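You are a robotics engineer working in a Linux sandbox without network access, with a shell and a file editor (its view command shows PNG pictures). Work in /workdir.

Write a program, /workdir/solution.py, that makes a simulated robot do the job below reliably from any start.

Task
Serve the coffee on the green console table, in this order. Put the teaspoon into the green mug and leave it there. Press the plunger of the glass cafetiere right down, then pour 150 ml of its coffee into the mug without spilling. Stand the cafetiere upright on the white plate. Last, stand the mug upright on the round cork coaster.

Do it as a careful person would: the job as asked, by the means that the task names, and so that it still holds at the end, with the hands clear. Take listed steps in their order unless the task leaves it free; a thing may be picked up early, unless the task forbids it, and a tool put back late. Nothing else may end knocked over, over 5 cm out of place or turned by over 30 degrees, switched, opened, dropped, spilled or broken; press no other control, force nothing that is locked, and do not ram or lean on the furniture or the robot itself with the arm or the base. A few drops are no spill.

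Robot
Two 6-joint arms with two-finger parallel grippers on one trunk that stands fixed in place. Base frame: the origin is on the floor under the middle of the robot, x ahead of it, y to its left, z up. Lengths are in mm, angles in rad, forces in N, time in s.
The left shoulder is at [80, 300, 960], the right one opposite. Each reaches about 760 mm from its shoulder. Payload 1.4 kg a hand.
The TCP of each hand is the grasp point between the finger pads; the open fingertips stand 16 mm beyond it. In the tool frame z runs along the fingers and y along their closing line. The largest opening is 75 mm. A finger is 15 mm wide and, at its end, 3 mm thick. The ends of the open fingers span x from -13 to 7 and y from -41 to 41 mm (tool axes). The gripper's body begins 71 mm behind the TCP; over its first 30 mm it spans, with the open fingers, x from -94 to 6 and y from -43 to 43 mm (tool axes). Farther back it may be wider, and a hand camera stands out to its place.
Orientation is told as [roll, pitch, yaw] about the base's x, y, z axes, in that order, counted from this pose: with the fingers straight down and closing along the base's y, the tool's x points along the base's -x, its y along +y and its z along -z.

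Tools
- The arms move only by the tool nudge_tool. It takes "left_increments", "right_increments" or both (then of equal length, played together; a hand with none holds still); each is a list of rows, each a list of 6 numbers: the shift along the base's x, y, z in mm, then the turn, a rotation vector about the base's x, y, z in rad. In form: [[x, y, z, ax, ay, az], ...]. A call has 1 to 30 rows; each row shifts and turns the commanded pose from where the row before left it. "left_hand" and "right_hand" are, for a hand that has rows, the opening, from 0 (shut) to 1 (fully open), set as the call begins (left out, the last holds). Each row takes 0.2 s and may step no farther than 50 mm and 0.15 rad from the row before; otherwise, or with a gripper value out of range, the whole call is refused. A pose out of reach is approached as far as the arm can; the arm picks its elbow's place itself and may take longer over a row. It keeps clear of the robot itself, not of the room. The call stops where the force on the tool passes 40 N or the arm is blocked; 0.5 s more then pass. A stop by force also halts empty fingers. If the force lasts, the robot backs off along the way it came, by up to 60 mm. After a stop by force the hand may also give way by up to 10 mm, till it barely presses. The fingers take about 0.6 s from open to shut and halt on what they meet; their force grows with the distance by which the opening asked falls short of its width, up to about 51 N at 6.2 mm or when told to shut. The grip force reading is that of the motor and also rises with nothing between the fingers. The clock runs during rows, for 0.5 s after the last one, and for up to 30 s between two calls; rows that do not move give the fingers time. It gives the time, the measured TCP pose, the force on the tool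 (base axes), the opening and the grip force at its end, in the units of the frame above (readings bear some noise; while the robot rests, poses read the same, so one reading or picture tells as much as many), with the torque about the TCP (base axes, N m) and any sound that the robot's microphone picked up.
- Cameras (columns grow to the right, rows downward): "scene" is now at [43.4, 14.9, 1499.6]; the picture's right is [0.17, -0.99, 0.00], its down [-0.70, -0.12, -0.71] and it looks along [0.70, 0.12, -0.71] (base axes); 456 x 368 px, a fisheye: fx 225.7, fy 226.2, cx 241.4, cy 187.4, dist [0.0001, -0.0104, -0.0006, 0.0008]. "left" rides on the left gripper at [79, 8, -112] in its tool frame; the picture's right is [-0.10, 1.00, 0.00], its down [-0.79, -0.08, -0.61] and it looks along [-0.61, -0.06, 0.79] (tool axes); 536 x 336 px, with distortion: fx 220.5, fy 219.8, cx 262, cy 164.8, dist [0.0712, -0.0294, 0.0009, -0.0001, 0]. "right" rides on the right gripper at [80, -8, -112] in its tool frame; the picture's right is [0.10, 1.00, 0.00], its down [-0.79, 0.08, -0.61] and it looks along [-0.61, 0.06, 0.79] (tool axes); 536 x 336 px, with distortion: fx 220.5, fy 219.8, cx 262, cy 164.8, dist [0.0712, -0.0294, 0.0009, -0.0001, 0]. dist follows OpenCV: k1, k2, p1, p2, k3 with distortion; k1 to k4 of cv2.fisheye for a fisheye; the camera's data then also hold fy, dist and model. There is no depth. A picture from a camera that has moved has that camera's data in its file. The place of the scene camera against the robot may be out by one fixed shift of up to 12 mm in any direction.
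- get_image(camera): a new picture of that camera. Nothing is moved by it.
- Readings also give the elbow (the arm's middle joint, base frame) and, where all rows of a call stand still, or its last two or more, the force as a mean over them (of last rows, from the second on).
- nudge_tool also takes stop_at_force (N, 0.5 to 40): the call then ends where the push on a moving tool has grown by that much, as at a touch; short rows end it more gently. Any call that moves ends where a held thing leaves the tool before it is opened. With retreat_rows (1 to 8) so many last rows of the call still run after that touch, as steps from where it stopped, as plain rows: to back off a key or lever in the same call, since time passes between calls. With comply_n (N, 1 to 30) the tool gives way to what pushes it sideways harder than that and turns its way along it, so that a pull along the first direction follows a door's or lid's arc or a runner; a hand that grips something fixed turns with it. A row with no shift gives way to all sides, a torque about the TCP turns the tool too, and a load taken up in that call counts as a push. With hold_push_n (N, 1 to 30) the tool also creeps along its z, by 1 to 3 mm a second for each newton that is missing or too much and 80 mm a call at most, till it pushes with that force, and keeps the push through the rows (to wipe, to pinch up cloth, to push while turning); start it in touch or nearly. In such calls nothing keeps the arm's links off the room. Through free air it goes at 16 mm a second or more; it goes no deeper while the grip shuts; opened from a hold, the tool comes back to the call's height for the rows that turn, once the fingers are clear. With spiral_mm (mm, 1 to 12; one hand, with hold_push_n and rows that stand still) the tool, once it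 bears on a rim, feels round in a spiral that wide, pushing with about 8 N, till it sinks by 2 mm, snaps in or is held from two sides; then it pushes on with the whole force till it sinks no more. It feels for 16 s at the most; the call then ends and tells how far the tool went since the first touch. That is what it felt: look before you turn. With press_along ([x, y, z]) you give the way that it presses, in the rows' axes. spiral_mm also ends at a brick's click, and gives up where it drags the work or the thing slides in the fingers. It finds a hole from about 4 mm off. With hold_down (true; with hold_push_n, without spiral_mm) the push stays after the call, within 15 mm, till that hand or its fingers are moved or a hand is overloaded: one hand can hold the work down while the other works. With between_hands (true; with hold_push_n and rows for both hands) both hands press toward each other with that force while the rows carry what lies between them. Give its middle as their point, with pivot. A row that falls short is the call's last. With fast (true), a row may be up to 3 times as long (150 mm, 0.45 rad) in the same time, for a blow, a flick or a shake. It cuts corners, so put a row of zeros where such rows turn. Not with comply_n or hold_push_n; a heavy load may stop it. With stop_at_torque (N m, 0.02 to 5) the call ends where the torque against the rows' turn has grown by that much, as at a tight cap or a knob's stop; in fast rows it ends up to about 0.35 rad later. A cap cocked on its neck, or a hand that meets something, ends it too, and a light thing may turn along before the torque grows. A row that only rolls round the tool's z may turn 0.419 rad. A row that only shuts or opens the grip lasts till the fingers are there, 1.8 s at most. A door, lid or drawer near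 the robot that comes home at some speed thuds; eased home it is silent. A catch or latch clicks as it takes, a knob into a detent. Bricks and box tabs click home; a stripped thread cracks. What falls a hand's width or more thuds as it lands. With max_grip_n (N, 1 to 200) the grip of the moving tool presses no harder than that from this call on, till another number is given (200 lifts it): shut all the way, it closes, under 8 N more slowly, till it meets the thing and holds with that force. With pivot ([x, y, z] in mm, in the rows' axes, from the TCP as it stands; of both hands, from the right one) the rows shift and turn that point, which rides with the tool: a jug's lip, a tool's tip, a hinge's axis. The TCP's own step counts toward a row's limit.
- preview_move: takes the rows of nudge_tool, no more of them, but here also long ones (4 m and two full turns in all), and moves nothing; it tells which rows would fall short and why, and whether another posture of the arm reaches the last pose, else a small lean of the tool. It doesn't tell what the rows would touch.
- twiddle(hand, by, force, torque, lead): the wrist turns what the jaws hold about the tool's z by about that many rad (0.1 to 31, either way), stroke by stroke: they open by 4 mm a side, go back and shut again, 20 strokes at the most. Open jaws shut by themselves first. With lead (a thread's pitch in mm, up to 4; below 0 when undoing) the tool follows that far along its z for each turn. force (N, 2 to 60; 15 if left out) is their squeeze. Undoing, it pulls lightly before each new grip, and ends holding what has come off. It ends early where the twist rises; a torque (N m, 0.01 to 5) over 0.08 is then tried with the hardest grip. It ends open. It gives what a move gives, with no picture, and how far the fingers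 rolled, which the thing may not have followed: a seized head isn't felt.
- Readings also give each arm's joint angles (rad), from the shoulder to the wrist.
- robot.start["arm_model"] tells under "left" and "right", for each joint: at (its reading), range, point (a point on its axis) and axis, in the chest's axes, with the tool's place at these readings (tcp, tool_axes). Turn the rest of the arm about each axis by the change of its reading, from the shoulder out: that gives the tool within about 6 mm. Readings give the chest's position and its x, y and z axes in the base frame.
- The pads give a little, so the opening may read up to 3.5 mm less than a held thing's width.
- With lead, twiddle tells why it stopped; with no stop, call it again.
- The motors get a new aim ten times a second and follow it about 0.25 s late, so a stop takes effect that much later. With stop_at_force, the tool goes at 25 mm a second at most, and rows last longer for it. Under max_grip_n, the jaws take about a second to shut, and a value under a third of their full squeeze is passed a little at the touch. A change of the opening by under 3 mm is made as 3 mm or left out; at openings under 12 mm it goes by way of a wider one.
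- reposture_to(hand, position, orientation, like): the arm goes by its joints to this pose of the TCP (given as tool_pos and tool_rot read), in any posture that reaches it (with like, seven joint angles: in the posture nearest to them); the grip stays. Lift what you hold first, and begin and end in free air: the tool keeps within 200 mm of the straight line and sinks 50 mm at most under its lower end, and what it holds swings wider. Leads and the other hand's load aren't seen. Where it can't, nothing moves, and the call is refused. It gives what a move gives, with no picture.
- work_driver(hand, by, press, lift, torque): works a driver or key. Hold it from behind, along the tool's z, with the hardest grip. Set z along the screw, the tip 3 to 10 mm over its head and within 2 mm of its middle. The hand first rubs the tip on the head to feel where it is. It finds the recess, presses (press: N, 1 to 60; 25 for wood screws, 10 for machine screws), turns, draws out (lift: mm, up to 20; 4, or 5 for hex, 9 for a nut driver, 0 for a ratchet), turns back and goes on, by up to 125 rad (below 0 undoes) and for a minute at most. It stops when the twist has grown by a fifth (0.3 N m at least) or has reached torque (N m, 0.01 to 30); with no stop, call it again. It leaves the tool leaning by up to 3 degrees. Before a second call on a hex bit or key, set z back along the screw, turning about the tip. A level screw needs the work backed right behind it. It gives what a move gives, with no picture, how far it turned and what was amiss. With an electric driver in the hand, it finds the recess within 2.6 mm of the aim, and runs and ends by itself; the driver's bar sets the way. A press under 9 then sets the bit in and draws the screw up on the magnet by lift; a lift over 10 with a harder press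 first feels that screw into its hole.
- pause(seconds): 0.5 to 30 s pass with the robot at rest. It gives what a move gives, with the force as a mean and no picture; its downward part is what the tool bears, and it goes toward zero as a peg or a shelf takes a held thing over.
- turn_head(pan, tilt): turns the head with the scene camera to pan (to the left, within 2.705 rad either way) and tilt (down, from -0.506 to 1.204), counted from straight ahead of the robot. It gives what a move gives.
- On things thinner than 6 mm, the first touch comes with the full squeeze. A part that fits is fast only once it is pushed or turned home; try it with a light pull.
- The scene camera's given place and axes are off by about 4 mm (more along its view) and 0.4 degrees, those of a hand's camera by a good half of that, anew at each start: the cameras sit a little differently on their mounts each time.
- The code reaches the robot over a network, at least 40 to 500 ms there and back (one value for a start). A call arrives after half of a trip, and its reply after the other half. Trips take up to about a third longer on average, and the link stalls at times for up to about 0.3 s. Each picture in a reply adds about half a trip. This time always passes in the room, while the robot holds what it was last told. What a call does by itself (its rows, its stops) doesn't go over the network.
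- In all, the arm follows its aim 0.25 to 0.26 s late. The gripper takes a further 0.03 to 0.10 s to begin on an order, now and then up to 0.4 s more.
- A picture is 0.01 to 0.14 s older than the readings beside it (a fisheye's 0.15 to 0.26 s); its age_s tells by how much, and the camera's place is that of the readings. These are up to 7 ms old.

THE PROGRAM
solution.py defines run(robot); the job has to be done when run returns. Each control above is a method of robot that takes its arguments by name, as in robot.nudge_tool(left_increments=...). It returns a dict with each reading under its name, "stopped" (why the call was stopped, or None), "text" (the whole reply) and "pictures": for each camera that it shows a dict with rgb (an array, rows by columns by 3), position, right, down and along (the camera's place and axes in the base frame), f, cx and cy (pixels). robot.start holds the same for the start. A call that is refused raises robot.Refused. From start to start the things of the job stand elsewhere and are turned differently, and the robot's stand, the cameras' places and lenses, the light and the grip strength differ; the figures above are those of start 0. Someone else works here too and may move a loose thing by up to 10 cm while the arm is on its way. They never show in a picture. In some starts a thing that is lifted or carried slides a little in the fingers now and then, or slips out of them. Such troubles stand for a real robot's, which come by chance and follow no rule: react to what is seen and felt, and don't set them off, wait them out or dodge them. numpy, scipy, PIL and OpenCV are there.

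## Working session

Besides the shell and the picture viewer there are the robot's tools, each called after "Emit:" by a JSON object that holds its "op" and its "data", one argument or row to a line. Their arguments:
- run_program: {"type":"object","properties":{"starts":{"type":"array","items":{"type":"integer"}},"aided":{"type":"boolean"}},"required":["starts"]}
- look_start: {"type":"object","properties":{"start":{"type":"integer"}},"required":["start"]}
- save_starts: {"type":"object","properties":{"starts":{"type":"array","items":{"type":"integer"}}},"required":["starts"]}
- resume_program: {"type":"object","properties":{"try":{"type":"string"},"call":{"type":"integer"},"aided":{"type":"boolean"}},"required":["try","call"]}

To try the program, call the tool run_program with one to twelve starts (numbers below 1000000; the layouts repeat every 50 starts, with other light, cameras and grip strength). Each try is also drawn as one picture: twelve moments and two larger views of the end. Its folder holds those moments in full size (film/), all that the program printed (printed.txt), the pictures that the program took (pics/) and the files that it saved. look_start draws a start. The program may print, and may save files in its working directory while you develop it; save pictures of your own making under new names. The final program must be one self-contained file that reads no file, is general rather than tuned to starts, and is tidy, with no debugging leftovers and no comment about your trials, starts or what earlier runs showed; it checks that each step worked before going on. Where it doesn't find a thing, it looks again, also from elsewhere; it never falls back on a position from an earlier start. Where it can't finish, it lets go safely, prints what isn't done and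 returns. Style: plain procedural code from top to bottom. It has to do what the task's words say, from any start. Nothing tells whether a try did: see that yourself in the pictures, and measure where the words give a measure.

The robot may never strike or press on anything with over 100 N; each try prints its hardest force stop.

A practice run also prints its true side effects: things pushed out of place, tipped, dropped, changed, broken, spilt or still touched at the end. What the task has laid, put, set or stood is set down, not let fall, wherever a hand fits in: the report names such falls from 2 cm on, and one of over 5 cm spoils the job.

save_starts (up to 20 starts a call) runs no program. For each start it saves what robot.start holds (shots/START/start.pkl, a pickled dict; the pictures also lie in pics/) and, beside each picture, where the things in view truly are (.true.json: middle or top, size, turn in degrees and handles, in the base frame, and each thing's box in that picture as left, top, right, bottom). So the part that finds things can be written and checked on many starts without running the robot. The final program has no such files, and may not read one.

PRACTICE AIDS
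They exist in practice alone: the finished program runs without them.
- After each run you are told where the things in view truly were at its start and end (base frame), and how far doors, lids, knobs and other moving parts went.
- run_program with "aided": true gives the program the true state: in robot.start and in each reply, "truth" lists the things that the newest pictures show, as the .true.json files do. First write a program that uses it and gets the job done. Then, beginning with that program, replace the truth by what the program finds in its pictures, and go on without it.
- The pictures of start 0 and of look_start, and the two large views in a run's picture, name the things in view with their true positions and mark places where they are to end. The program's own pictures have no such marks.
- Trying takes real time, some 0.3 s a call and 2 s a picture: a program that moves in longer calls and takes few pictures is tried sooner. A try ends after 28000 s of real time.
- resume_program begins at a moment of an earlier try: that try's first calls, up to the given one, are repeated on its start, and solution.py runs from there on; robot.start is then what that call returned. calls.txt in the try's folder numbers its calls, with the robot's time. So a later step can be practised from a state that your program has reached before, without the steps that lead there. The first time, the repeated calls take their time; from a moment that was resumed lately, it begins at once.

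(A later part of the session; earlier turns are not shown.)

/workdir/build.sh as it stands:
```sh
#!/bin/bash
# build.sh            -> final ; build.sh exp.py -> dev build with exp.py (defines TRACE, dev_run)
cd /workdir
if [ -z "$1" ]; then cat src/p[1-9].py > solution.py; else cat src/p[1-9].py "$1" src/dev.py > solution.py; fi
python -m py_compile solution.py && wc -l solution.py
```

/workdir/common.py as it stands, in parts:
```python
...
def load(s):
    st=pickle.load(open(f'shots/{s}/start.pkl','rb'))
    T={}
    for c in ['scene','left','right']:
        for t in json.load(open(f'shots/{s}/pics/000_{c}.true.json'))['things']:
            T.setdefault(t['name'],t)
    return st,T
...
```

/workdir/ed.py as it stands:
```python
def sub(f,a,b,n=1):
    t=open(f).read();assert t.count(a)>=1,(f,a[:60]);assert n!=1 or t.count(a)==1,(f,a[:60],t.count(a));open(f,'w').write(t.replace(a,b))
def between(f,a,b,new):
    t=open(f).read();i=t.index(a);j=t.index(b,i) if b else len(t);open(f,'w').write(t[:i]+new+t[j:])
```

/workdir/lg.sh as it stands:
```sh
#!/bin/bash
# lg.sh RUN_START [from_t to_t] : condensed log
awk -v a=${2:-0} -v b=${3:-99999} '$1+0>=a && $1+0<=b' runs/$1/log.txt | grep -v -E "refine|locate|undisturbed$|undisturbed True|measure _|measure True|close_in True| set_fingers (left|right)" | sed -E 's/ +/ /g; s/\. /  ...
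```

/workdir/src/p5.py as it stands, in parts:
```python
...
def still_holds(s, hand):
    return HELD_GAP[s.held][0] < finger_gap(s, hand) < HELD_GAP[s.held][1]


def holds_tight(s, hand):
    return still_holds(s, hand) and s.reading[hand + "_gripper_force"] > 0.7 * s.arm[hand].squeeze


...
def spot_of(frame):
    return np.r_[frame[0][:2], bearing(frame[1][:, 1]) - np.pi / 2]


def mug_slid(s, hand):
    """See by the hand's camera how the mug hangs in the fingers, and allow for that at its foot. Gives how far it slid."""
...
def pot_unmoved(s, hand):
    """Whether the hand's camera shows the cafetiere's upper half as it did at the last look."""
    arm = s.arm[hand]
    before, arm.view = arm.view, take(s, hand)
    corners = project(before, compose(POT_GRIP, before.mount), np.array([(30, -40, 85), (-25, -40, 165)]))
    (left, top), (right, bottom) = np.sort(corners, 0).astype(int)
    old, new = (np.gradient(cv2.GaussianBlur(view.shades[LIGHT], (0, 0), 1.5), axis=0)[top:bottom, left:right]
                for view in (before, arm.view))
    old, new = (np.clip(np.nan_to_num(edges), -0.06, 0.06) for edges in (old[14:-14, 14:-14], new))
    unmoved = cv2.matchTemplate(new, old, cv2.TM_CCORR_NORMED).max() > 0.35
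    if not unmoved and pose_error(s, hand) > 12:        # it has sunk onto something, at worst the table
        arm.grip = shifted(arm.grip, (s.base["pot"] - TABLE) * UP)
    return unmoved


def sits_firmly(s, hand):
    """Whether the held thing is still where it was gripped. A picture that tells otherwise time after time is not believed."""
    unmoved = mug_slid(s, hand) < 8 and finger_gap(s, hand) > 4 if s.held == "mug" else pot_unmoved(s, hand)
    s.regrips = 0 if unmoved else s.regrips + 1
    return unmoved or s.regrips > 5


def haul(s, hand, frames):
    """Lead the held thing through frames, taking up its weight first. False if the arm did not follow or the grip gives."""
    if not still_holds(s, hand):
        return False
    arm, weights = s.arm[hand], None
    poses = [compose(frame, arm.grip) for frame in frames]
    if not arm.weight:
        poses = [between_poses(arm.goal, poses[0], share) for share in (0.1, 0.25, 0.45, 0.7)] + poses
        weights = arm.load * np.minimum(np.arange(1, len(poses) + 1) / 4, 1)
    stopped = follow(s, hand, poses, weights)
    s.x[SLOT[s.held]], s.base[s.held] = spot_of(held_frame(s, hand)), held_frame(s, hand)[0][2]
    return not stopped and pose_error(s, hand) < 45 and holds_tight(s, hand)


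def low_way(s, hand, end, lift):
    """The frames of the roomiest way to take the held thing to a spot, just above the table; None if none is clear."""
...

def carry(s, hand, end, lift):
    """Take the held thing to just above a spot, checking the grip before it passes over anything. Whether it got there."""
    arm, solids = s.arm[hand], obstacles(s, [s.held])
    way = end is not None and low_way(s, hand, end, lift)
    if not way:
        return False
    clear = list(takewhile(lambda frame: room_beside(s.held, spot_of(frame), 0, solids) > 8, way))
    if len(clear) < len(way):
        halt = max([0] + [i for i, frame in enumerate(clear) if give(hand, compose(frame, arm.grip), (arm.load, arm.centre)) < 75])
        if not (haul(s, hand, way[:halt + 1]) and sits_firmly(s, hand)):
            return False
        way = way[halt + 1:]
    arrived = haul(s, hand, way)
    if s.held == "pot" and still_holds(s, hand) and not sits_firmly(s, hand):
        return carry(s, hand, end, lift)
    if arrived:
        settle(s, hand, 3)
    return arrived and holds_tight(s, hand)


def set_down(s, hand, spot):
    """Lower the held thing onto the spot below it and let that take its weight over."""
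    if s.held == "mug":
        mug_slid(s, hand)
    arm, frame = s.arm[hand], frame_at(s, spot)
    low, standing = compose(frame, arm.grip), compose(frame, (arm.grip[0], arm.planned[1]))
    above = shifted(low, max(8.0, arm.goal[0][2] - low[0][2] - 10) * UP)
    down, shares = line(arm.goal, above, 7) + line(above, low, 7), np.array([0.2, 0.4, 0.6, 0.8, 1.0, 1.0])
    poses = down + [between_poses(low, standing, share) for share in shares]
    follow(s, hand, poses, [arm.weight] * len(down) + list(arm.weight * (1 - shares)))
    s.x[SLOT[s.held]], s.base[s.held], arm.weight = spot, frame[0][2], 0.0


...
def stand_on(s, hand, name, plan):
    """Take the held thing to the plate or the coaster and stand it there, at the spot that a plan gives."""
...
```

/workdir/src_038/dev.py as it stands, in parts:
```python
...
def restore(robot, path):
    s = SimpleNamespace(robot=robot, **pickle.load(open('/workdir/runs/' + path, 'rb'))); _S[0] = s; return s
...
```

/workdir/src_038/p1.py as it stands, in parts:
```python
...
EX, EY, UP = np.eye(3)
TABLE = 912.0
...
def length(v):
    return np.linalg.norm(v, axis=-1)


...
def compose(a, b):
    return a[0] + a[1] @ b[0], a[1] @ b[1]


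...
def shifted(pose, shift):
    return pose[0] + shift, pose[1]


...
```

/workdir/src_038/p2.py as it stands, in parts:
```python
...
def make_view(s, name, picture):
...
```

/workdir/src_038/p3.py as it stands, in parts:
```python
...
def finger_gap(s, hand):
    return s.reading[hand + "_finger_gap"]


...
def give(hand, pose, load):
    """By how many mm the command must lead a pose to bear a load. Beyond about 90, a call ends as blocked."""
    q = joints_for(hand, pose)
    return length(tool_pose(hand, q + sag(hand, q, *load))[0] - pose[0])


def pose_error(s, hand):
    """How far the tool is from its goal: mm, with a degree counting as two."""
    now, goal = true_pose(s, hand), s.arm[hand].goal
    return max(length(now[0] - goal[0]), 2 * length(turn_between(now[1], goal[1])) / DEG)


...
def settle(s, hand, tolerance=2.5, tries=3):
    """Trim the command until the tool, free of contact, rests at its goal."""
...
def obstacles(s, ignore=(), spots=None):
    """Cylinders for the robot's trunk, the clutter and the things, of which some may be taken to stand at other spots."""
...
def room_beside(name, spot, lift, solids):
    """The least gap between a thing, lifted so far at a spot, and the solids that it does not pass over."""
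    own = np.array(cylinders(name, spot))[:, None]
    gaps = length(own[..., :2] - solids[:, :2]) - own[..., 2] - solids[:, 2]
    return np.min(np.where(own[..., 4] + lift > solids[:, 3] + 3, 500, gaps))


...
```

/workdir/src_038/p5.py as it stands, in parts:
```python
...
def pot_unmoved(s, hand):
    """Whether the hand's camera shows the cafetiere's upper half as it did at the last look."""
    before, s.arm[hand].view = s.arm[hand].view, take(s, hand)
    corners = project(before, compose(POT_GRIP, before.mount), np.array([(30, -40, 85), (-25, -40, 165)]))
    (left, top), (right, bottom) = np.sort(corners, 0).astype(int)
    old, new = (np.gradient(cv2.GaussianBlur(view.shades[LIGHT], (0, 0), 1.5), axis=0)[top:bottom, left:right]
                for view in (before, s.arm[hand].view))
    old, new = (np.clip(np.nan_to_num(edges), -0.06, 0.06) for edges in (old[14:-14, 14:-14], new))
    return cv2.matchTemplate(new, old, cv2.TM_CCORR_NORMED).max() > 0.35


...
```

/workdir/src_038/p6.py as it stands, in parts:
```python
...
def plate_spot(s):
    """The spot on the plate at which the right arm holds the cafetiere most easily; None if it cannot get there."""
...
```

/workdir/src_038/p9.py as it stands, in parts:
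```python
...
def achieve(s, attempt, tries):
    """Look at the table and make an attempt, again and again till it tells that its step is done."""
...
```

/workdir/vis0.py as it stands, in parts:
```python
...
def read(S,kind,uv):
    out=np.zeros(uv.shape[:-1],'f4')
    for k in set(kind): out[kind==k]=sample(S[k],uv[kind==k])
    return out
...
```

Emit:
{"op": "resume_program", "data": {
  "try": "038_start137",
  "call": 109
}}

```text
start 137: the program ran to its end; ended at 358 s after 119 calls; force stops 0; side effects: none; picture: runs/039_start137/film.png
truly, at the start (base frame, mm): teaspoon middle [435.0, 230.0, 919.0], turned 68.0 degrees; green mug middle [562.0, 143.0, 962.0], turned 125.0 degrees; cafetiere plunger middle [520.0, 0.0, 1115.0], slid to 0.2 (shut 0.0, open 118.0); cafetiere middle [520.0, -28.0, 996.0], turned -90.0 degrees; side plate middle [482.0, -262.0, 922.0], turned -99.0 degrees; coaster middle [596.0, 361.0, 915.0], turned 156.0 degrees; left console drawer middle [547.0, 226.0, 808.0], slid to 0.0 (shut 0.0, open 270.0); fork middle [598.0, 227.0, 798.0], turned -180.0 degrees; middle console drawer middle [547.0, -90.0, 808.0], slid to 0.0 (shut 0.0, open 270.0); right console drawer middle [547.0, -407.0, 808.0], slid to 0.0 (shut 0.0, open 270.0); cafetiere lid middle [520.0, 0.0, 1094.0], turned -90.0 degrees; colander middle [590.0, 245.0, 604.0], turned -145.0 degrees; mixing bowl middle [590.0, 245.0, 578.0], turned -180.0 degrees; blender dial middle [641.0, -518.0, 986.0], turned to 0.0 degrees (shut 0.0, open 90.0)
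truly, at the end (base frame, mm): teaspoon middle [613.0, 357.0, 987.0], turned -160.0 degrees; green mug middle [583.0, 374.0, 968.0], turned 116.0 degrees; cafetiere plunger middle [480.0, -263.0, 1004.0], slid to 118.0 (shut 0.0, open 118.0); cafetiere middle [503.0, -278.0, 1002.0], turned -32.0 degrees; side plate middle [482.0, -262.0, 922.0], turned -99.0 degrees; coaster middle [596.0, 361.0, 915.0], turned 156.0 degrees; cafetiere lid middle [480.0, -263.0, 1100.0], turned -32.0 degrees; blender dial middle [641.0, -518.0, 986.0], turned to 0.0 degrees (shut 0.0, open 90.0); right console drawer middle [547.0, -407.0, 808.0], slid to 0.0 (shut 0.0, open 270.0); left console drawer middle [547.0, 226.0, 808.0], slid to 0.0 (shut 0.0, open 270.0); grey cookbook middle [730.0, -390.0, 1054.0], turned -180.0 degrees; black cookbook middle [732.0, -350.0, 1058.0], turned -180.0 degrees; red cookbook middle [734.0, -310.0, 1051.0], turned -180.0 degrees; blender jug middle [710.0, -524.0, 1195.0], turned -168.0 degrees; blender rotor middle [738.0, -518.0, 1099.0], turned to -0.0 degrees (shut 0.0, open 360.0)
truly, parts that move: cafetiere plunger slides from 0 (shut) to 118 (open) mm: 0.2 at the start, 0.2 to 118 on the way, 118 at the end; left console drawer slides from 0 (shut) to 270 (open) mm: 0 at the start, 0 to 0 on the way, 0 at the end; middle console drawer slides from 0 (shut) to 270 (open) mm: 0 at the start, 0 to 0 on the way, 0 at the end; right console drawer slides from 0 (shut) to 270 (open) mm: 0 at the start, 0 to 0 on the way, 0 at the end; blender dial turns from 0 (shut) to 90 (open) degrees: 0 at the start, 0 to 0 on the way, 0 at the end; blender rotor turns from 0 (shut) to 360 (open) degrees: -0 at the start, -0 to -0 on the way, -0 at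 the end
```

```bash
cd /workdir; cat > src/x5.py <<'E'

TRACE = 'sits_firmly carry'
RUN, SNAP, VIEW, K, GRIP, ROWS = open('/workdir/resume.txt').read().split()
def dev_run(robot):
    s = restore(robot, RUN + '/snap_%s.pkl' % SNAP)
    V = pickle.load(open('/workdir/runs/%s/views.pkl' % RUN, 'rb'))[0][int(VIEW)]
    s.reading, s.x, s.cov, s.known, s.knob, s.base = V[2:8]
    s.held, s.lean, s.arm, s.poured = V[8]['held'], V[8]['lean'], V[8]['arm'], 152.
    s.arm['left'].view = None; s.arm['right'].view = make_view(s, 'right', V[1])
    real, done = globals()['follow'], []
    def weak(s, hand, poses, weights=None, **o):
        if len(poses) > 4 and not done:
            done.append(1); k, n = int(K), int(ROWS)
            if k: real(s, hand, poses[:k])
            real(s, hand, (poses[k:] + poses[-1:] * 9)[:n], max_grip_n=float(GRIP))
            return real(s, hand, poses[k + n:] + poses[-1:] * 2, max_grip_n=200)
        return real(s, hand, poses, weights, **o)
    globals()['follow'] = weak
    stand_on(s, 'right', 'plate', lambda: plate_spot(s))
    for a, n in [(pot_onto_plate, 4)]:
        if not achieve(s, a, n): print('failed', a); break
E
echo "038_start137 6 82 1 3 3" > resume.txt; ./build.sh src/x5.py; awk '$2>297 && $2<305' runs/038_start137/calls.txt
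```

```text
1980 solution.py
179 297.4 s nudge_tool
180 297.5 s get_image
181 301.3 s nudge_tool
182 301.4 s get_image
183 303.8 s nudge_tool
184 304.6 s nudge_tool
```

Emit:
{"op": "resume_program", "data": {
  "try": "038_start137",
  "call": 182
}}

```text
start 137: the program ran to its end; ended at 413 s after 80 calls; force stops 0; side effects: spare plate was pushed out of place; picture: runs/040_start137/film.png
truly, at the start (base frame, mm): teaspoon middle [435.0, 230.0, 919.0], turned 68.0 degrees; green mug middle [562.0, 143.0, 962.0], turned 125.0 degrees; cafetiere plunger middle [520.0, 0.0, 1115.0], slid to 0.2 (shut 0.0, open 118.0); cafetiere middle [520.0, -28.0, 996.0], turned -90.0 degrees; side plate middle [482.0, -262.0, 922.0], turned -99.0 degrees; coaster middle [596.0, 361.0, 915.0], turned 156.0 degrees; left console drawer middle [547.0, 226.0, 808.0], slid to 0.0 (shut 0.0, open 270.0); fork middle [598.0, 227.0, 798.0], turned -180.0 degrees; middle console drawer middle [547.0, -90.0, 808.0], slid to 0.0 (shut 0.0, open 270.0); right console drawer middle [547.0, -407.0, 808.0], slid to 0.0 (shut 0.0, open 270.0); cafetiere lid middle [520.0, 0.0, 1094.0], turned -90.0 degrees; colander middle [590.0, 245.0, 604.0], turned -145.0 degrees; mixing bowl middle [590.0, 245.0, 578.0], turned -180.0 degrees; blender dial middle [641.0, -518.0, 986.0], turned to 0.0 degrees (shut 0.0, open 90.0)
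truly, at the end (base frame, mm): teaspoon middle [446.0, 143.0, 982.0], turned -159.0 degrees; green mug middle [415.0, 158.0, 962.0], turned 117.0 degrees; cafetiere plunger middle [515.0, -322.0, 1004.0], slid to 118.0 (shut 0.0, open 118.0); cafetiere middle [537.0, -338.0, 1002.0], turned -37.0 degrees; side plate middle [513.0, -317.0, 922.0], turned -80.0 degrees; coaster middle [596.0, 361.0, 915.0], turned 156.0 degrees; cafetiere lid middle [515.0, -322.0, 1100.0], turned -37.0 degrees; blender dial middle [641.0, -518.0, 986.0], turned to 0.0 degrees (shut 0.0, open 90.0); right console drawer middle [547.0, -407.0, 808.0], slid to 0.0 (shut 0.0, open 270.0); left console drawer middle [547.0, 226.0, 808.0], slid to 0.0 (shut 0.0, open 270.0); grey cookbook middle [730.0, -390.0, 1054.0], turned -180.0 degrees; black cookbook middle [732.0, -350.0, 1058.0], turned -180.0 degrees; red cookbook middle [734.0, -310.0, 1051.0], turned -180.0 degrees; blender jug middle [710.0, -524.0, 1195.0], turned -168.0 degrees; blender rotor middle [738.0, -518.0, 1099.0], turned to -0.0 degrees (shut 0.0, open 360.0)
truly, parts that move: cafetiere plunger slides from 0 (shut) to 118 (open) mm: 0.2 at the start, 0.2 to 118 on the way, 118 at the end; left console drawer slides from 0 (shut) to 270 (open) mm: 0 at the start, 0 to 0 on the way, 0 at the end; middle console drawer slides from 0 (shut) to 270 (open) mm: 0 at the start, 0 to 0 on the way, 0 at the end; right console drawer slides from 0 (shut) to 270 (open) mm: 0 at the start, 0 to 0 on the way, 0 at the end; blender dial turns from 0 (shut) to 90 (open) degrees: 0 at the start, 0 to 0 on the way, 0 at the end; blender rotor turns from 0 (shut) to 360 (open) degrees: -0 at the start, -0 to -0 on the way, -0 at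 the end
```

```bash
cd /workdir; W=170 ./lg.sh 040_start137 | head -70
```

```text
 301.3 stand_on right plate _
 301.3 carry right [476.4 -263.8 -0.7] 42.00
 302.3  r 1 <[508 -172 1026] h30 p18 r2> err [2.5 -2.3 0.5] [0.1 -0.1 -0.4] lag 66 F [4.9,1.7,-5.4] gap 11.5 52.4 w7.7 
 302.3 sits_firmly right
 302.3 pic 0 right
 302.3 LIKE 0.92 [2 0]
 302.3 -> sits_firmly True
 303.2  r 1 <[514 -180 1026] h33 p18 r2> err [0.3 -2.2 0.1] [0.3 0.4 -0.1] lag 59 F [-7.2,0.2,-10.3] gap 11.5 51.7 w7.7 
 304.4  r 3 <[528 -205 1026] h41 p18 r2> err [-1.5 -2.5 -3.4] [0.4 1.4 -0.2] lag 52 F [0.0,0.2,-6.2] gap 20.0 14.2 w7.7 
 307.4  r 12 <[556 -316 1026] h51 p18 r2> err [-8.7 5.3 -0.2] [2.8 3.1 0.3] lag 35 F [-4.8,4.5,-8.6] gap 11.5 52.0 w7.7 
 307.4 sits_firmly right
 307.4 pic 1 right
 307.4 LIKE 0.18 [12 9]
 307.4 -> sits_firmly False
 307.4 carry right [476.4 -263.8 -0.7] 42.00
 308.4  r 1 <[544 -308 1026] h51 p18 r2> err [-1.3 0.6 1.8] [1.7 1.5 -0.3] lag 33 F [9.4,-4.0,-3.8] gap 11.5 52.2 w7.7 
 308.4 sits_firmly right
 308.4 pic 2 right
 308.4 LIKE 0.97 [8 1]
 308.4 -> sits_firmly True
 311.9  r 14 <[556 -316 1026] h51 p18 r2> err [-9 4.3 -0.2] [2.6 3.6 0.2] lag 35 F [-6.6,4.7,-7.3] gap 11.5 52.0 w7.7 
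 311.9 sits_firmly right
 311.9 pic 3 right
 311.9 LIKE 0.98 [-2 12]
 311.9 -> sits_firmly True
 312.9  r 1 <[556 -316 1026] h51 p18 r2> err [-5.6 3.8 -0.3] [2 2.3 0.2] lag 29 F [-2.7,1.1,-4.5] gap 11.5 51.9 w6.9 
 313.7  r 1 <[556 -316 1026] h51 p18 r2> err [-5.3 4.6 0.1] [1.7 1.5 0.6] lag 30 F [-6.5,3.0,-5.5] gap 11.5 52.1 w6.0 
 314.5  r 1 <[556 -316 1026] h51 p18 r2> err [-2.6 2.9 1.1] [1.2 0.6 0.5] lag 35 F [-7.9,2.8,-6.5] gap 11.5 51.9 w5.1 
 314.5 -> carry True
 314.5 -> carry True
 314.5 has_moved plate
 314.5 pic 4 scene
 314.5 pic 5 left
 314.5 pic 6 right
 314.5 -> has_moved True
 314.5 carry right [476.4 -286.8 -0.7] 42.00
 315.9  r 1 <[543 -309 1026] h51 p18 r2> err [6.1 -2 4.5] [-0.1 -2.1 0.4] lag 28 F [7.7,-3.7,-2.8] gap 11.5 52.2 w5.1 
 315.9 sits_firmly right
 315.9 pic 7 right
 315.9 LIKE 0.93 [11 -14]
 315.9 -> sits_firmly True
 319.5  r 14 <[556 -339 1026] h51 p18 r2> err [-0.5 6.4 2.3] [0.8 -0.6 1.2] lag 31 F [-5.0,5.2,-6.5] gap 11.5 52.4 w5.1 
 319.5 sits_firmly right
 319.5 pic 8 right
 319.5 LIKE 0.98 [-7 1]
 319.5 -> sits_firmly True
 320.4  r 1 <[556 -339 1026] h51 p18 r2> err [0.6 2.2 2.8] [0.1 -0.5 0.8] lag 29 F [-6.4,5.7,-6.0] gap 11.5 52.0 w4.9 
 321.2  r 1 <[556 -339 1026] h51 p18 r2> err [1.1 -0.2 3.1] [0.2 -0.4 0.2] lag 28 F [3.7,-0.7,-3.3] gap 11.5 52.3 w4.7 
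 322.0  r 1 <[556 -339 1026] h51 p18 r2> err [0.9 -0.7 2.8] [0.2 -0.5 -0.1] lag 26 F [3.4,-0.9,-1.7] gap 11.5 52.0 w4.2 
 322.0 -> carry True
 322.0 has_moved plate
 322.0 pic 9 scene
 322.0 pic 10 left
 322.0 pic 11 right
 322.0 -> has_moved True
 322.0 release right
 326.3  r 15 <[428 -80 1026] h-12 p18 r2> err [5.9 -10.1 7.7] [-1.1 -1.8 -2] lag 44 F [-3.3,-6.1,-5.8] gap 11.5 51.8 w4.2 
 326.3 set_down right [449.8 3.2 -1.8]
 329.7  r 14 <[436 -91 984] h-15 p18 r-0> err [12.6 3.2 35.4] [4.3 -6.4 -2] lag 23 F [-3.9,-2.4,3.6] gap 11.5 51.7 w0.0 
 329.7 let_go right 41.00 [10.3 -0 -96.5]
 330.5  r 1 <[449 -88 1019] h-15 p13 r6> err [0.7 -0.2 2.7] [-1.1 -0.2 0.1] lag 13 F [-0.7,-0.5,-1.2] gap 11.5 51.5 w0.0 
 331.9 -> set_fingers 41.40
 333.9  r 7 <[356 -62 1031] h-15 p13 r6> err [6.5 -2.2 11.3] [0.7 -2 -1.4] lag 7 F [1.1,-0.8,-3.2] gap 41.4 0.0 w0.0 
 333.9 travel left <[310 410 1100] h-25 p38 r0> gap=0
 338.1  l 17 <[310 410 1100] h-25 p38 r-0> err [0.3 0.4 -1.3] [-0 0.2 0.1] lag 4 F [1.5,0.5,1.3] gap 0.0 35.5 w0.0 
 338.1 travel right <[310 -410 1100] h25 p38 r-0> gap=0
 347.2  r 39 <[310 -410 1100] h25 p38 r0> err [-2.5 0.3 -1] [0.2 0.2 -0.2] lag 2 F [0.6,1.7,-1.4] gap 0.0 25.8 w0.0 
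 347.2 pic 12 scene
 347.2 pic 13 left
 347.2 pic 14 right
```

```bash
cd /workdir; export OMP_NUM_THREADS=1 OPENBLAS_NUM_THREADS=1; cat > e.py <<'E'
from ed import *
sub('src/p5.py','''    unmoved = cv2.matchTemplate(new, old, cv2.TM_CCORR_NORMED).max() > 0.35
    if not unmoved and pose_error(s, hand) > 12:        # it has sunk onto something, at worst the table
        arm.grip = shifted(arm.grip, (s.base["pot"] - TABLE) * UP)
    return unmoved
''','''    return cv2.matchTemplate(new, old, cv2.TM_CCORR_NORMED).max() > 0.35
''')
between('src/p5.py','def sits_firmly','def haul','''def sits_firmly(s, hand):
    """Whether the held thing is still where it was gripped. A picture that tells otherwise time after time is not believed."""
    unmoved = mug_slid(s, hand) < 8 and finger_gap(s, hand) > 4 if s.held == "mug" else pot_unmoved(s, hand)
    s.regrips = 0 if unmoved else s.regrips + 1
    if unmoved or s.regrips > 5:
        return True
    if s.held == "pot":         # it may have sunk till its foot touched something
        s.arm[hand].grip = shifted(s.arm[hand].grip, (s.base["pot"] - TABLE - 10) * UP)
    return False


''')
between('src/p5.py','def carry','def set_down','''def legs_of(s, hand, way):
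    """The way cut where the grip is to be checked: before passing over anything and, with the cafetiere, often after."""
    arm, solids = s.arm[hand], obstacles(s, [s.held])
    clear = len(list(takewhile(lambda frame: room_beside(s.held, spot_of(frame), 0, solids) > 8, way)))
    if clear == len(way):
        return [way]
    bearable = [i for i, frame in enumerate(way[:-1]) if give(hand, compose(frame, arm.grip), (arm.load, arm.centre)) < 75]
    halts = [max([0] + [i for i in bearable if i < clear])]
    for i in bearable:
        if s.held == "pot" and i > halts[-1] and length(way[i][0] - way[halts[-1]][0]) > 30:
            halts.append(i)
    return [way[first + 1:last + 1] for first, last in zip([-1] + halts, halts + [len(way)])]


def carry(s, hand, end, lift):
    """Take the held thing to just above a spot, checking the grip on the way. Whether it got there."""
    way = end is not None and low_way(s, hand, end, lift)
    if not way:
        return False
    first, *legs = legs_of(s, hand, way)
    if not haul(s, hand, first) or legs and not sits_firmly(s, hand):
        return False
    for leg in legs:
        arrived = haul(s, hand, leg)
        if s.held == "pot" and still_holds(s, hand) and not sits_firmly(s, hand):
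            return carry(s, hand, end, lift)        # this lifts it clear first
        if not arrived:
            return False
    settle(s, hand, 3)
    return holds_tight(s, hand)


''')
sub('src/x5.py','''        if len(poses) > 4 and not done:
            done.append(1); k, n = int(K), int(ROWS)
            if k: real(s, hand, poses[:k])
            real(s, hand, (poses[k:] + poses[-1:] * 9)[:n], max_grip_n=float(GRIP))
            return real(s, hand, poses[k + n:] + poses[-1:] * 2, max_grip_n=200)
''','''        done.append(1)
        if len(done) == int(K) + 1:
            real(s, hand, [s.arm[hand].goal] * int(ROWS), max_grip_n=float(GRIP))
            return real(s, hand, [s.arm[hand].goal] * 4 + poses, max_grip_n=200)
''')
E
PYTHONPATH=/workdir python e.py; echo "038_start137 6 82 2 3 3" > resume.txt; ./build.sh src/x5.py
```

```text
1992 solution.py
```

Emit:
{"op": "resume_program", "data": {
  "try": "038_start137",
  "call": 182
}}

```text
start 137: the program ran to its end; ended at 390 s after 66 calls; force stops 0; side effects: cafetiere tipped; spilled 240 ml or g; cafetiere was not pressed home; something was spilt; picture: runs/041_start137/film.png
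truly, at the start (base frame, mm): teaspoon middle [435.0, 230.0, 919.0], turned 68.0 degrees; green mug middle [562.0, 143.0, 962.0], turned 125.0 degrees; cafetiere plunger middle [520.0, 0.0, 1115.0], slid to 0.2 (shut 0.0, open 118.0); cafetiere middle [520.0, -28.0, 996.0], turned -90.0 degrees; side plate middle [482.0, -262.0, 922.0], turned -99.0 degrees; coaster middle [596.0, 361.0, 915.0], turned 156.0 degrees; left console drawer middle [547.0, 226.0, 808.0], slid to 0.0 (shut 0.0, open 270.0); fork middle [598.0, 227.0, 798.0], turned -180.0 degrees; middle console drawer middle [547.0, -90.0, 808.0], slid to 0.0 (shut 0.0, open 270.0); right console drawer middle [547.0, -407.0, 808.0], slid to 0.0 (shut 0.0, open 270.0); cafetiere lid middle [520.0, 0.0, 1094.0], turned -90.0 degrees; colander middle [590.0, 245.0, 604.0], turned -145.0 degrees; mixing bowl middle [590.0, 245.0, 578.0], turned -180.0 degrees; blender dial middle [641.0, -518.0, 986.0], turned to 0.0 degrees (shut 0.0, open 90.0)
truly, at the end (base frame, mm): teaspoon middle [446.0, 143.0, 982.0], turned -159.0 degrees; green mug middle [415.0, 158.0, 962.0], turned 117.0 degrees; cafetiere plunger middle [577.0, -208.0, 968.0], slid to 112.7 (shut 0.0, open 118.0); cafetiere middle [593.0, -221.0, 987.0], turned -19.0 degrees; side plate middle [475.0, -276.0, 930.0], turned -103.0 degrees; coaster middle [596.0, 361.0, 915.0], turned 156.0 degrees; blender dial middle [641.0, -518.0, 986.0], turned to 0.0 degrees (shut 0.0, open 90.0); right console drawer middle [547.0, -407.0, 808.0], slid to 0.0 (shut 0.0, open 270.0); left console drawer middle [547.0, 226.0, 808.0], slid to 0.0 (shut 0.0, open 270.0); grey cookbook middle [730.0, -390.0, 1054.0], turned -180.0 degrees; black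 cookbook middle [732.0, -350.0, 1058.0], turned -180.0 degrees; cafetiere lid middle [614.0, -125.0, 960.0], turned -19.0 degrees; red cookbook middle [734.0, -310.0, 1051.0], turned -180.0 degrees; blender jug middle [710.0, -524.0, 1195.0], turned -168.0 degrees; blender rotor middle [738.0, -518.0, 1099.0], turned to -0.0 degrees (shut 0.0, open 360.0); white cookbook middle [737.0, -276.0, 1041.0], turned -180.0 degrees
truly, parts that move: cafetiere plunger slides from 0 (shut) to 118 (open) mm: 0.2 at the start, 0.2 to 118 on the way, 112.7 at the end; left console drawer slides from 0 (shut) to 270 (open) mm: 0 at the start, 0 to 0 on the way, 0 at the end; middle console drawer slides from 0 (shut) to 270 (open) mm: 0 at the start, 0 to 0 on the way, 0 at the end; right console drawer slides from 0 (shut) to 270 (open) mm: 0 at the start, 0 to 0 on the way, 0 at the end; blender dial turns from 0 (shut) to 90 (open) degrees: 0 at the start, 0 to 0 on the way, 0 at the end; blender rotor turns from 0 (shut) to 360 (open) degrees: -0 at the start, -0 to -0 on the way, -0 at the end
failed <function _trace.<locals>.g at 0x7fd14175c220>
```

```bash
cd /workdir; W=150 ./lg.sh 041_start137 | grep -v " pic \| sits_firmly right\|sits_firmly True"| head -60
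```

```text
 301.3 stand_on right plate _
 301.3 carry right [476.4 -263.8 -0.7] 42.00
 302.3  r 1 <[508 -172 1026] h30 p18 r2> err [2.2 -1.9 0.5] [0.1 0 -0.3] lag 66 F [4.1,1.1,-4.9] gap 11.5 51.9 w7.7 
 302.3 LIKE 0.91 [2 0]
 303.6  r 3 <[523 -197 1026] h38 p18 r2> err [-0.3 -2.1 -1.2] [0.2 0.7 -0.4] lag 53 F [-5.9,1.3,-7.6] gap 11.5 51.8 w7.7 
 303.6 LIKE 0.86 [0 0]
 305.0  r 3 <[523 -197 1026] h38 p18 r2> err [-0.7 -0 -2.3] [0.3 0.4 0.4] lag 49 F [0.0,1.1,-4.9] gap 20.9 17.0 w7.7 
 307.0  r 7 <[537 -220 1026] h46 p18 r2> err [-6.1 4.1 -4] [1.8 2.6 0.3] lag 46 F [-6.4,3.7,-9.8] gap 11.5 52.0 w7.7 
 307.0 LIKE 0.35 [-4 14]
 307.0 -> sits_firmly False
 307.0 carry right [476.4 -263.8 -0.7] 42.00
 308.0  r 1 <[528 -214 1059] h47 p18 r2> err [-4.1 -1.8 -18.3] [0.6 4.3 -1] lag 68 F [0.5,1.3,-13.5] gap 11.5 52.2 w7.7 
 308.0 LIKE 0.80 [11 14]
 309.5  r 4 <[537 -241 1059] h49 p18 r2> err [-3 -3.5 -9.2] [0.5 2.6 -1.2] lag 48 F [-6.2,2.6,-9.4] gap 11.5 52.0 w7.7 
 309.5 LIKE 0.94 [-6 -5]
 311.1  r 4 <[546 -270 1059] h51 p18 r2> err [-3.5 -4 -7.8] [0.3 2.4 -1.4] lag 44 F [-3.2,3.1,-11.2] gap 11.5 51.9 w7.7 
 311.1 LIKE 0.97 [1 8]
 312.6  r 4 <[553 -301 1059] h51 p18 r2> err [-5.1 -0.6 -2] [1.2 2.8 -0.7] lag 37 F [-8.0,5.8,-10.7] gap 11.3 52.1 w7.7 
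 312.6 LIKE 0.97 [-6 5]
 313.8  r 2 <[556 -316 1059] h51 p18 r2> err [-6.7 0.2 -2.5] [1.7 3 -0.8] lag 37 F [-10.0,5.6,-10.8] gap 11.0 51.6 w7.7 
 313.8 LIKE 0.97 [0 8]
 314.8  r 1 <[556 -316 1059] h51 p18 r2> err [-2.2 0.6 -0.4] [0.9 1 -0.1] lag 38 F [-6.7,3.2,-8.9] gap 11.0 51.9 w7.1 
 314.8 -> carry True
 314.8 -> carry True
 314.8 has_moved plate
 314.8 -> has_moved True
 314.8 carry right [471.4 -278.8 -0.7] 42.00
 316.2  r 1 <[544 -313 1059] h50 p18 r2> err [1.5 -0.8 0.9] [0.6 -0.1 0] lag 36 F [7.1,-2.9,-4.0] gap 11.0 52.0 w7.1 
 316.2 LIKE 0.97 [2 -12]
 319.8  r 14 <[551 -331 1059] h51 p18 r2> err [-4.4 -0.2 -1.2] [1.3 1.6 -0.1] lag 36 F [-5.2,3.7,-8.4] gap 11.0 52.1 w7.1 
 319.8 LIKE 0.98 [-5 2]
 320.7  r 1 <[551 -331 1059] h51 p18 r2> err [-0.6 -0 0.6] [0.3 0.3 0] lag 35 F [-5.4,2.4,-9.2] gap 11.0 51.9 w6.9 
 320.7 -> carry True
 320.7 has_moved plate
 320.7 -> has_moved False
 320.7 set_down right [471.4 -278.8 -0.7]
 324.3  r 12 <[551 -331 1023] h50 p18 r0> err [5.7 3.4 34.5] [-0.1 -6.8 2.4] lag 30 F [2.1,-1.7,6.9] gap 11.0 52.1 w0.0 
 324.3 release right
 324.3 let_go right 41.00 [10.3 -0 -96.5]
 325.2  r 1 <[557 -328 1058] h51 p14 r-6> err [-1.3 0.5 2.8] [0.2 -1.1 0.6] lag 8 F [4.7,-3.2,2.0] gap 11.0 52.2 w0.0 
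 327.0 -> set_fingers 40.90
 329.0  r 7 <[497 -403 1071] h51 p14 r-6> err [2.8 -5.2 4.6] [0.4 -0 0.3] lag 4 F [-3.0,6.4,-2.2] gap 40.9 0.0 w0.0 
 329.0 travel left <[310 410 1100] h-25 p38 r0> gap=0
 333.1  l 17 <[310 410 1100] h-25 p38 r-0> err [-0.3 -0.7 -0.7] [-0.2 0.3 0] lag 3 F [2.1,2.3,4.1] gap 0.0 35.5 w0.0 
 333.1 travel right <[310 -410 1100] h25 p38 r-0> gap=0
 336.8  r 15 <[310 -410 1100] h25 p38 r0> err [-2.6 -1.4 -0.7] [3.2 1.3 -1.3] lag 3 F [1.0,-1.2,1.0] gap 0.0 30.4 w0.0 
 336.8 travel left <[320 270 1170] h-12 p40 r0>
 345.2  l 13 <[320 270 1170] h-12 p40 r-0> err [0.1 1 2.3] [0.2 -0.6 0.2] lag 4 F [-0.9,2.0,-4.8] gap 0.0 35.7 w0.0 
 345.2 travel right <[320 -270 1170] h12 p40 r-0>
 348.7  r 14 <[320 -270 1170] h12 p40 r0> err [-3.1 -1.2 0.3] [3.2 0.2 -1.2] lag 7 F [-1.7,-2.6,-2.7] gap 0.0 29.7 w0.0 
 349.9 travel left <[310 410 1100] h-25 p38 r0> gap=0
 357.2  l 13 <[310 410 1100] h-25 p38 r-0> err [0.1 0.8 -2.1] [0.1 0.1 0.2] lag 3 F [0.5,-1.3,1.6] gap 0.0 35.4 w0.0 
 357.2 travel right <[310 -410 1100] h25 p38 r-0> gap=0
 360.6  r 13 <[310 -410 1100] h25 p38 r0> err [-3.1 -0.3 -3.5] [3.4 1.2 -1] lag 2 F [0.7,2.8,-0.2] gap 0.0 29.9 w0.0 
 362.0 AT coaster [599.4 355.5 2.3] mug [426.4 136.7 116.6] plate [486.1 -282.7 2] knob 209.0 lean -111 ml 152
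 362.0 SNAP 1 calls 50
 366.6 travel left <[320 270 1170] h-12 p40 r0>
 373.0  l 13 <[320 270 1170] h-12 p40 r-0> err [-0.3 1.2 1.7] [0.1 -0.3 0.1] lag 5 F [0.6,1.3,-2.1] gap 0.0 35.6 w0.0 
 373.0 travel right <[320 -270 1170] h12 p40 r-0>
 376.5  r 14 <[320 -270 1170] h12 p40 r0> err [-3.8 -1 1.1] [3.2 0.2 -1.3] lag 7 F [0.3,-0.9,-1.2] gap 0.0 30.2 w0.0 
```

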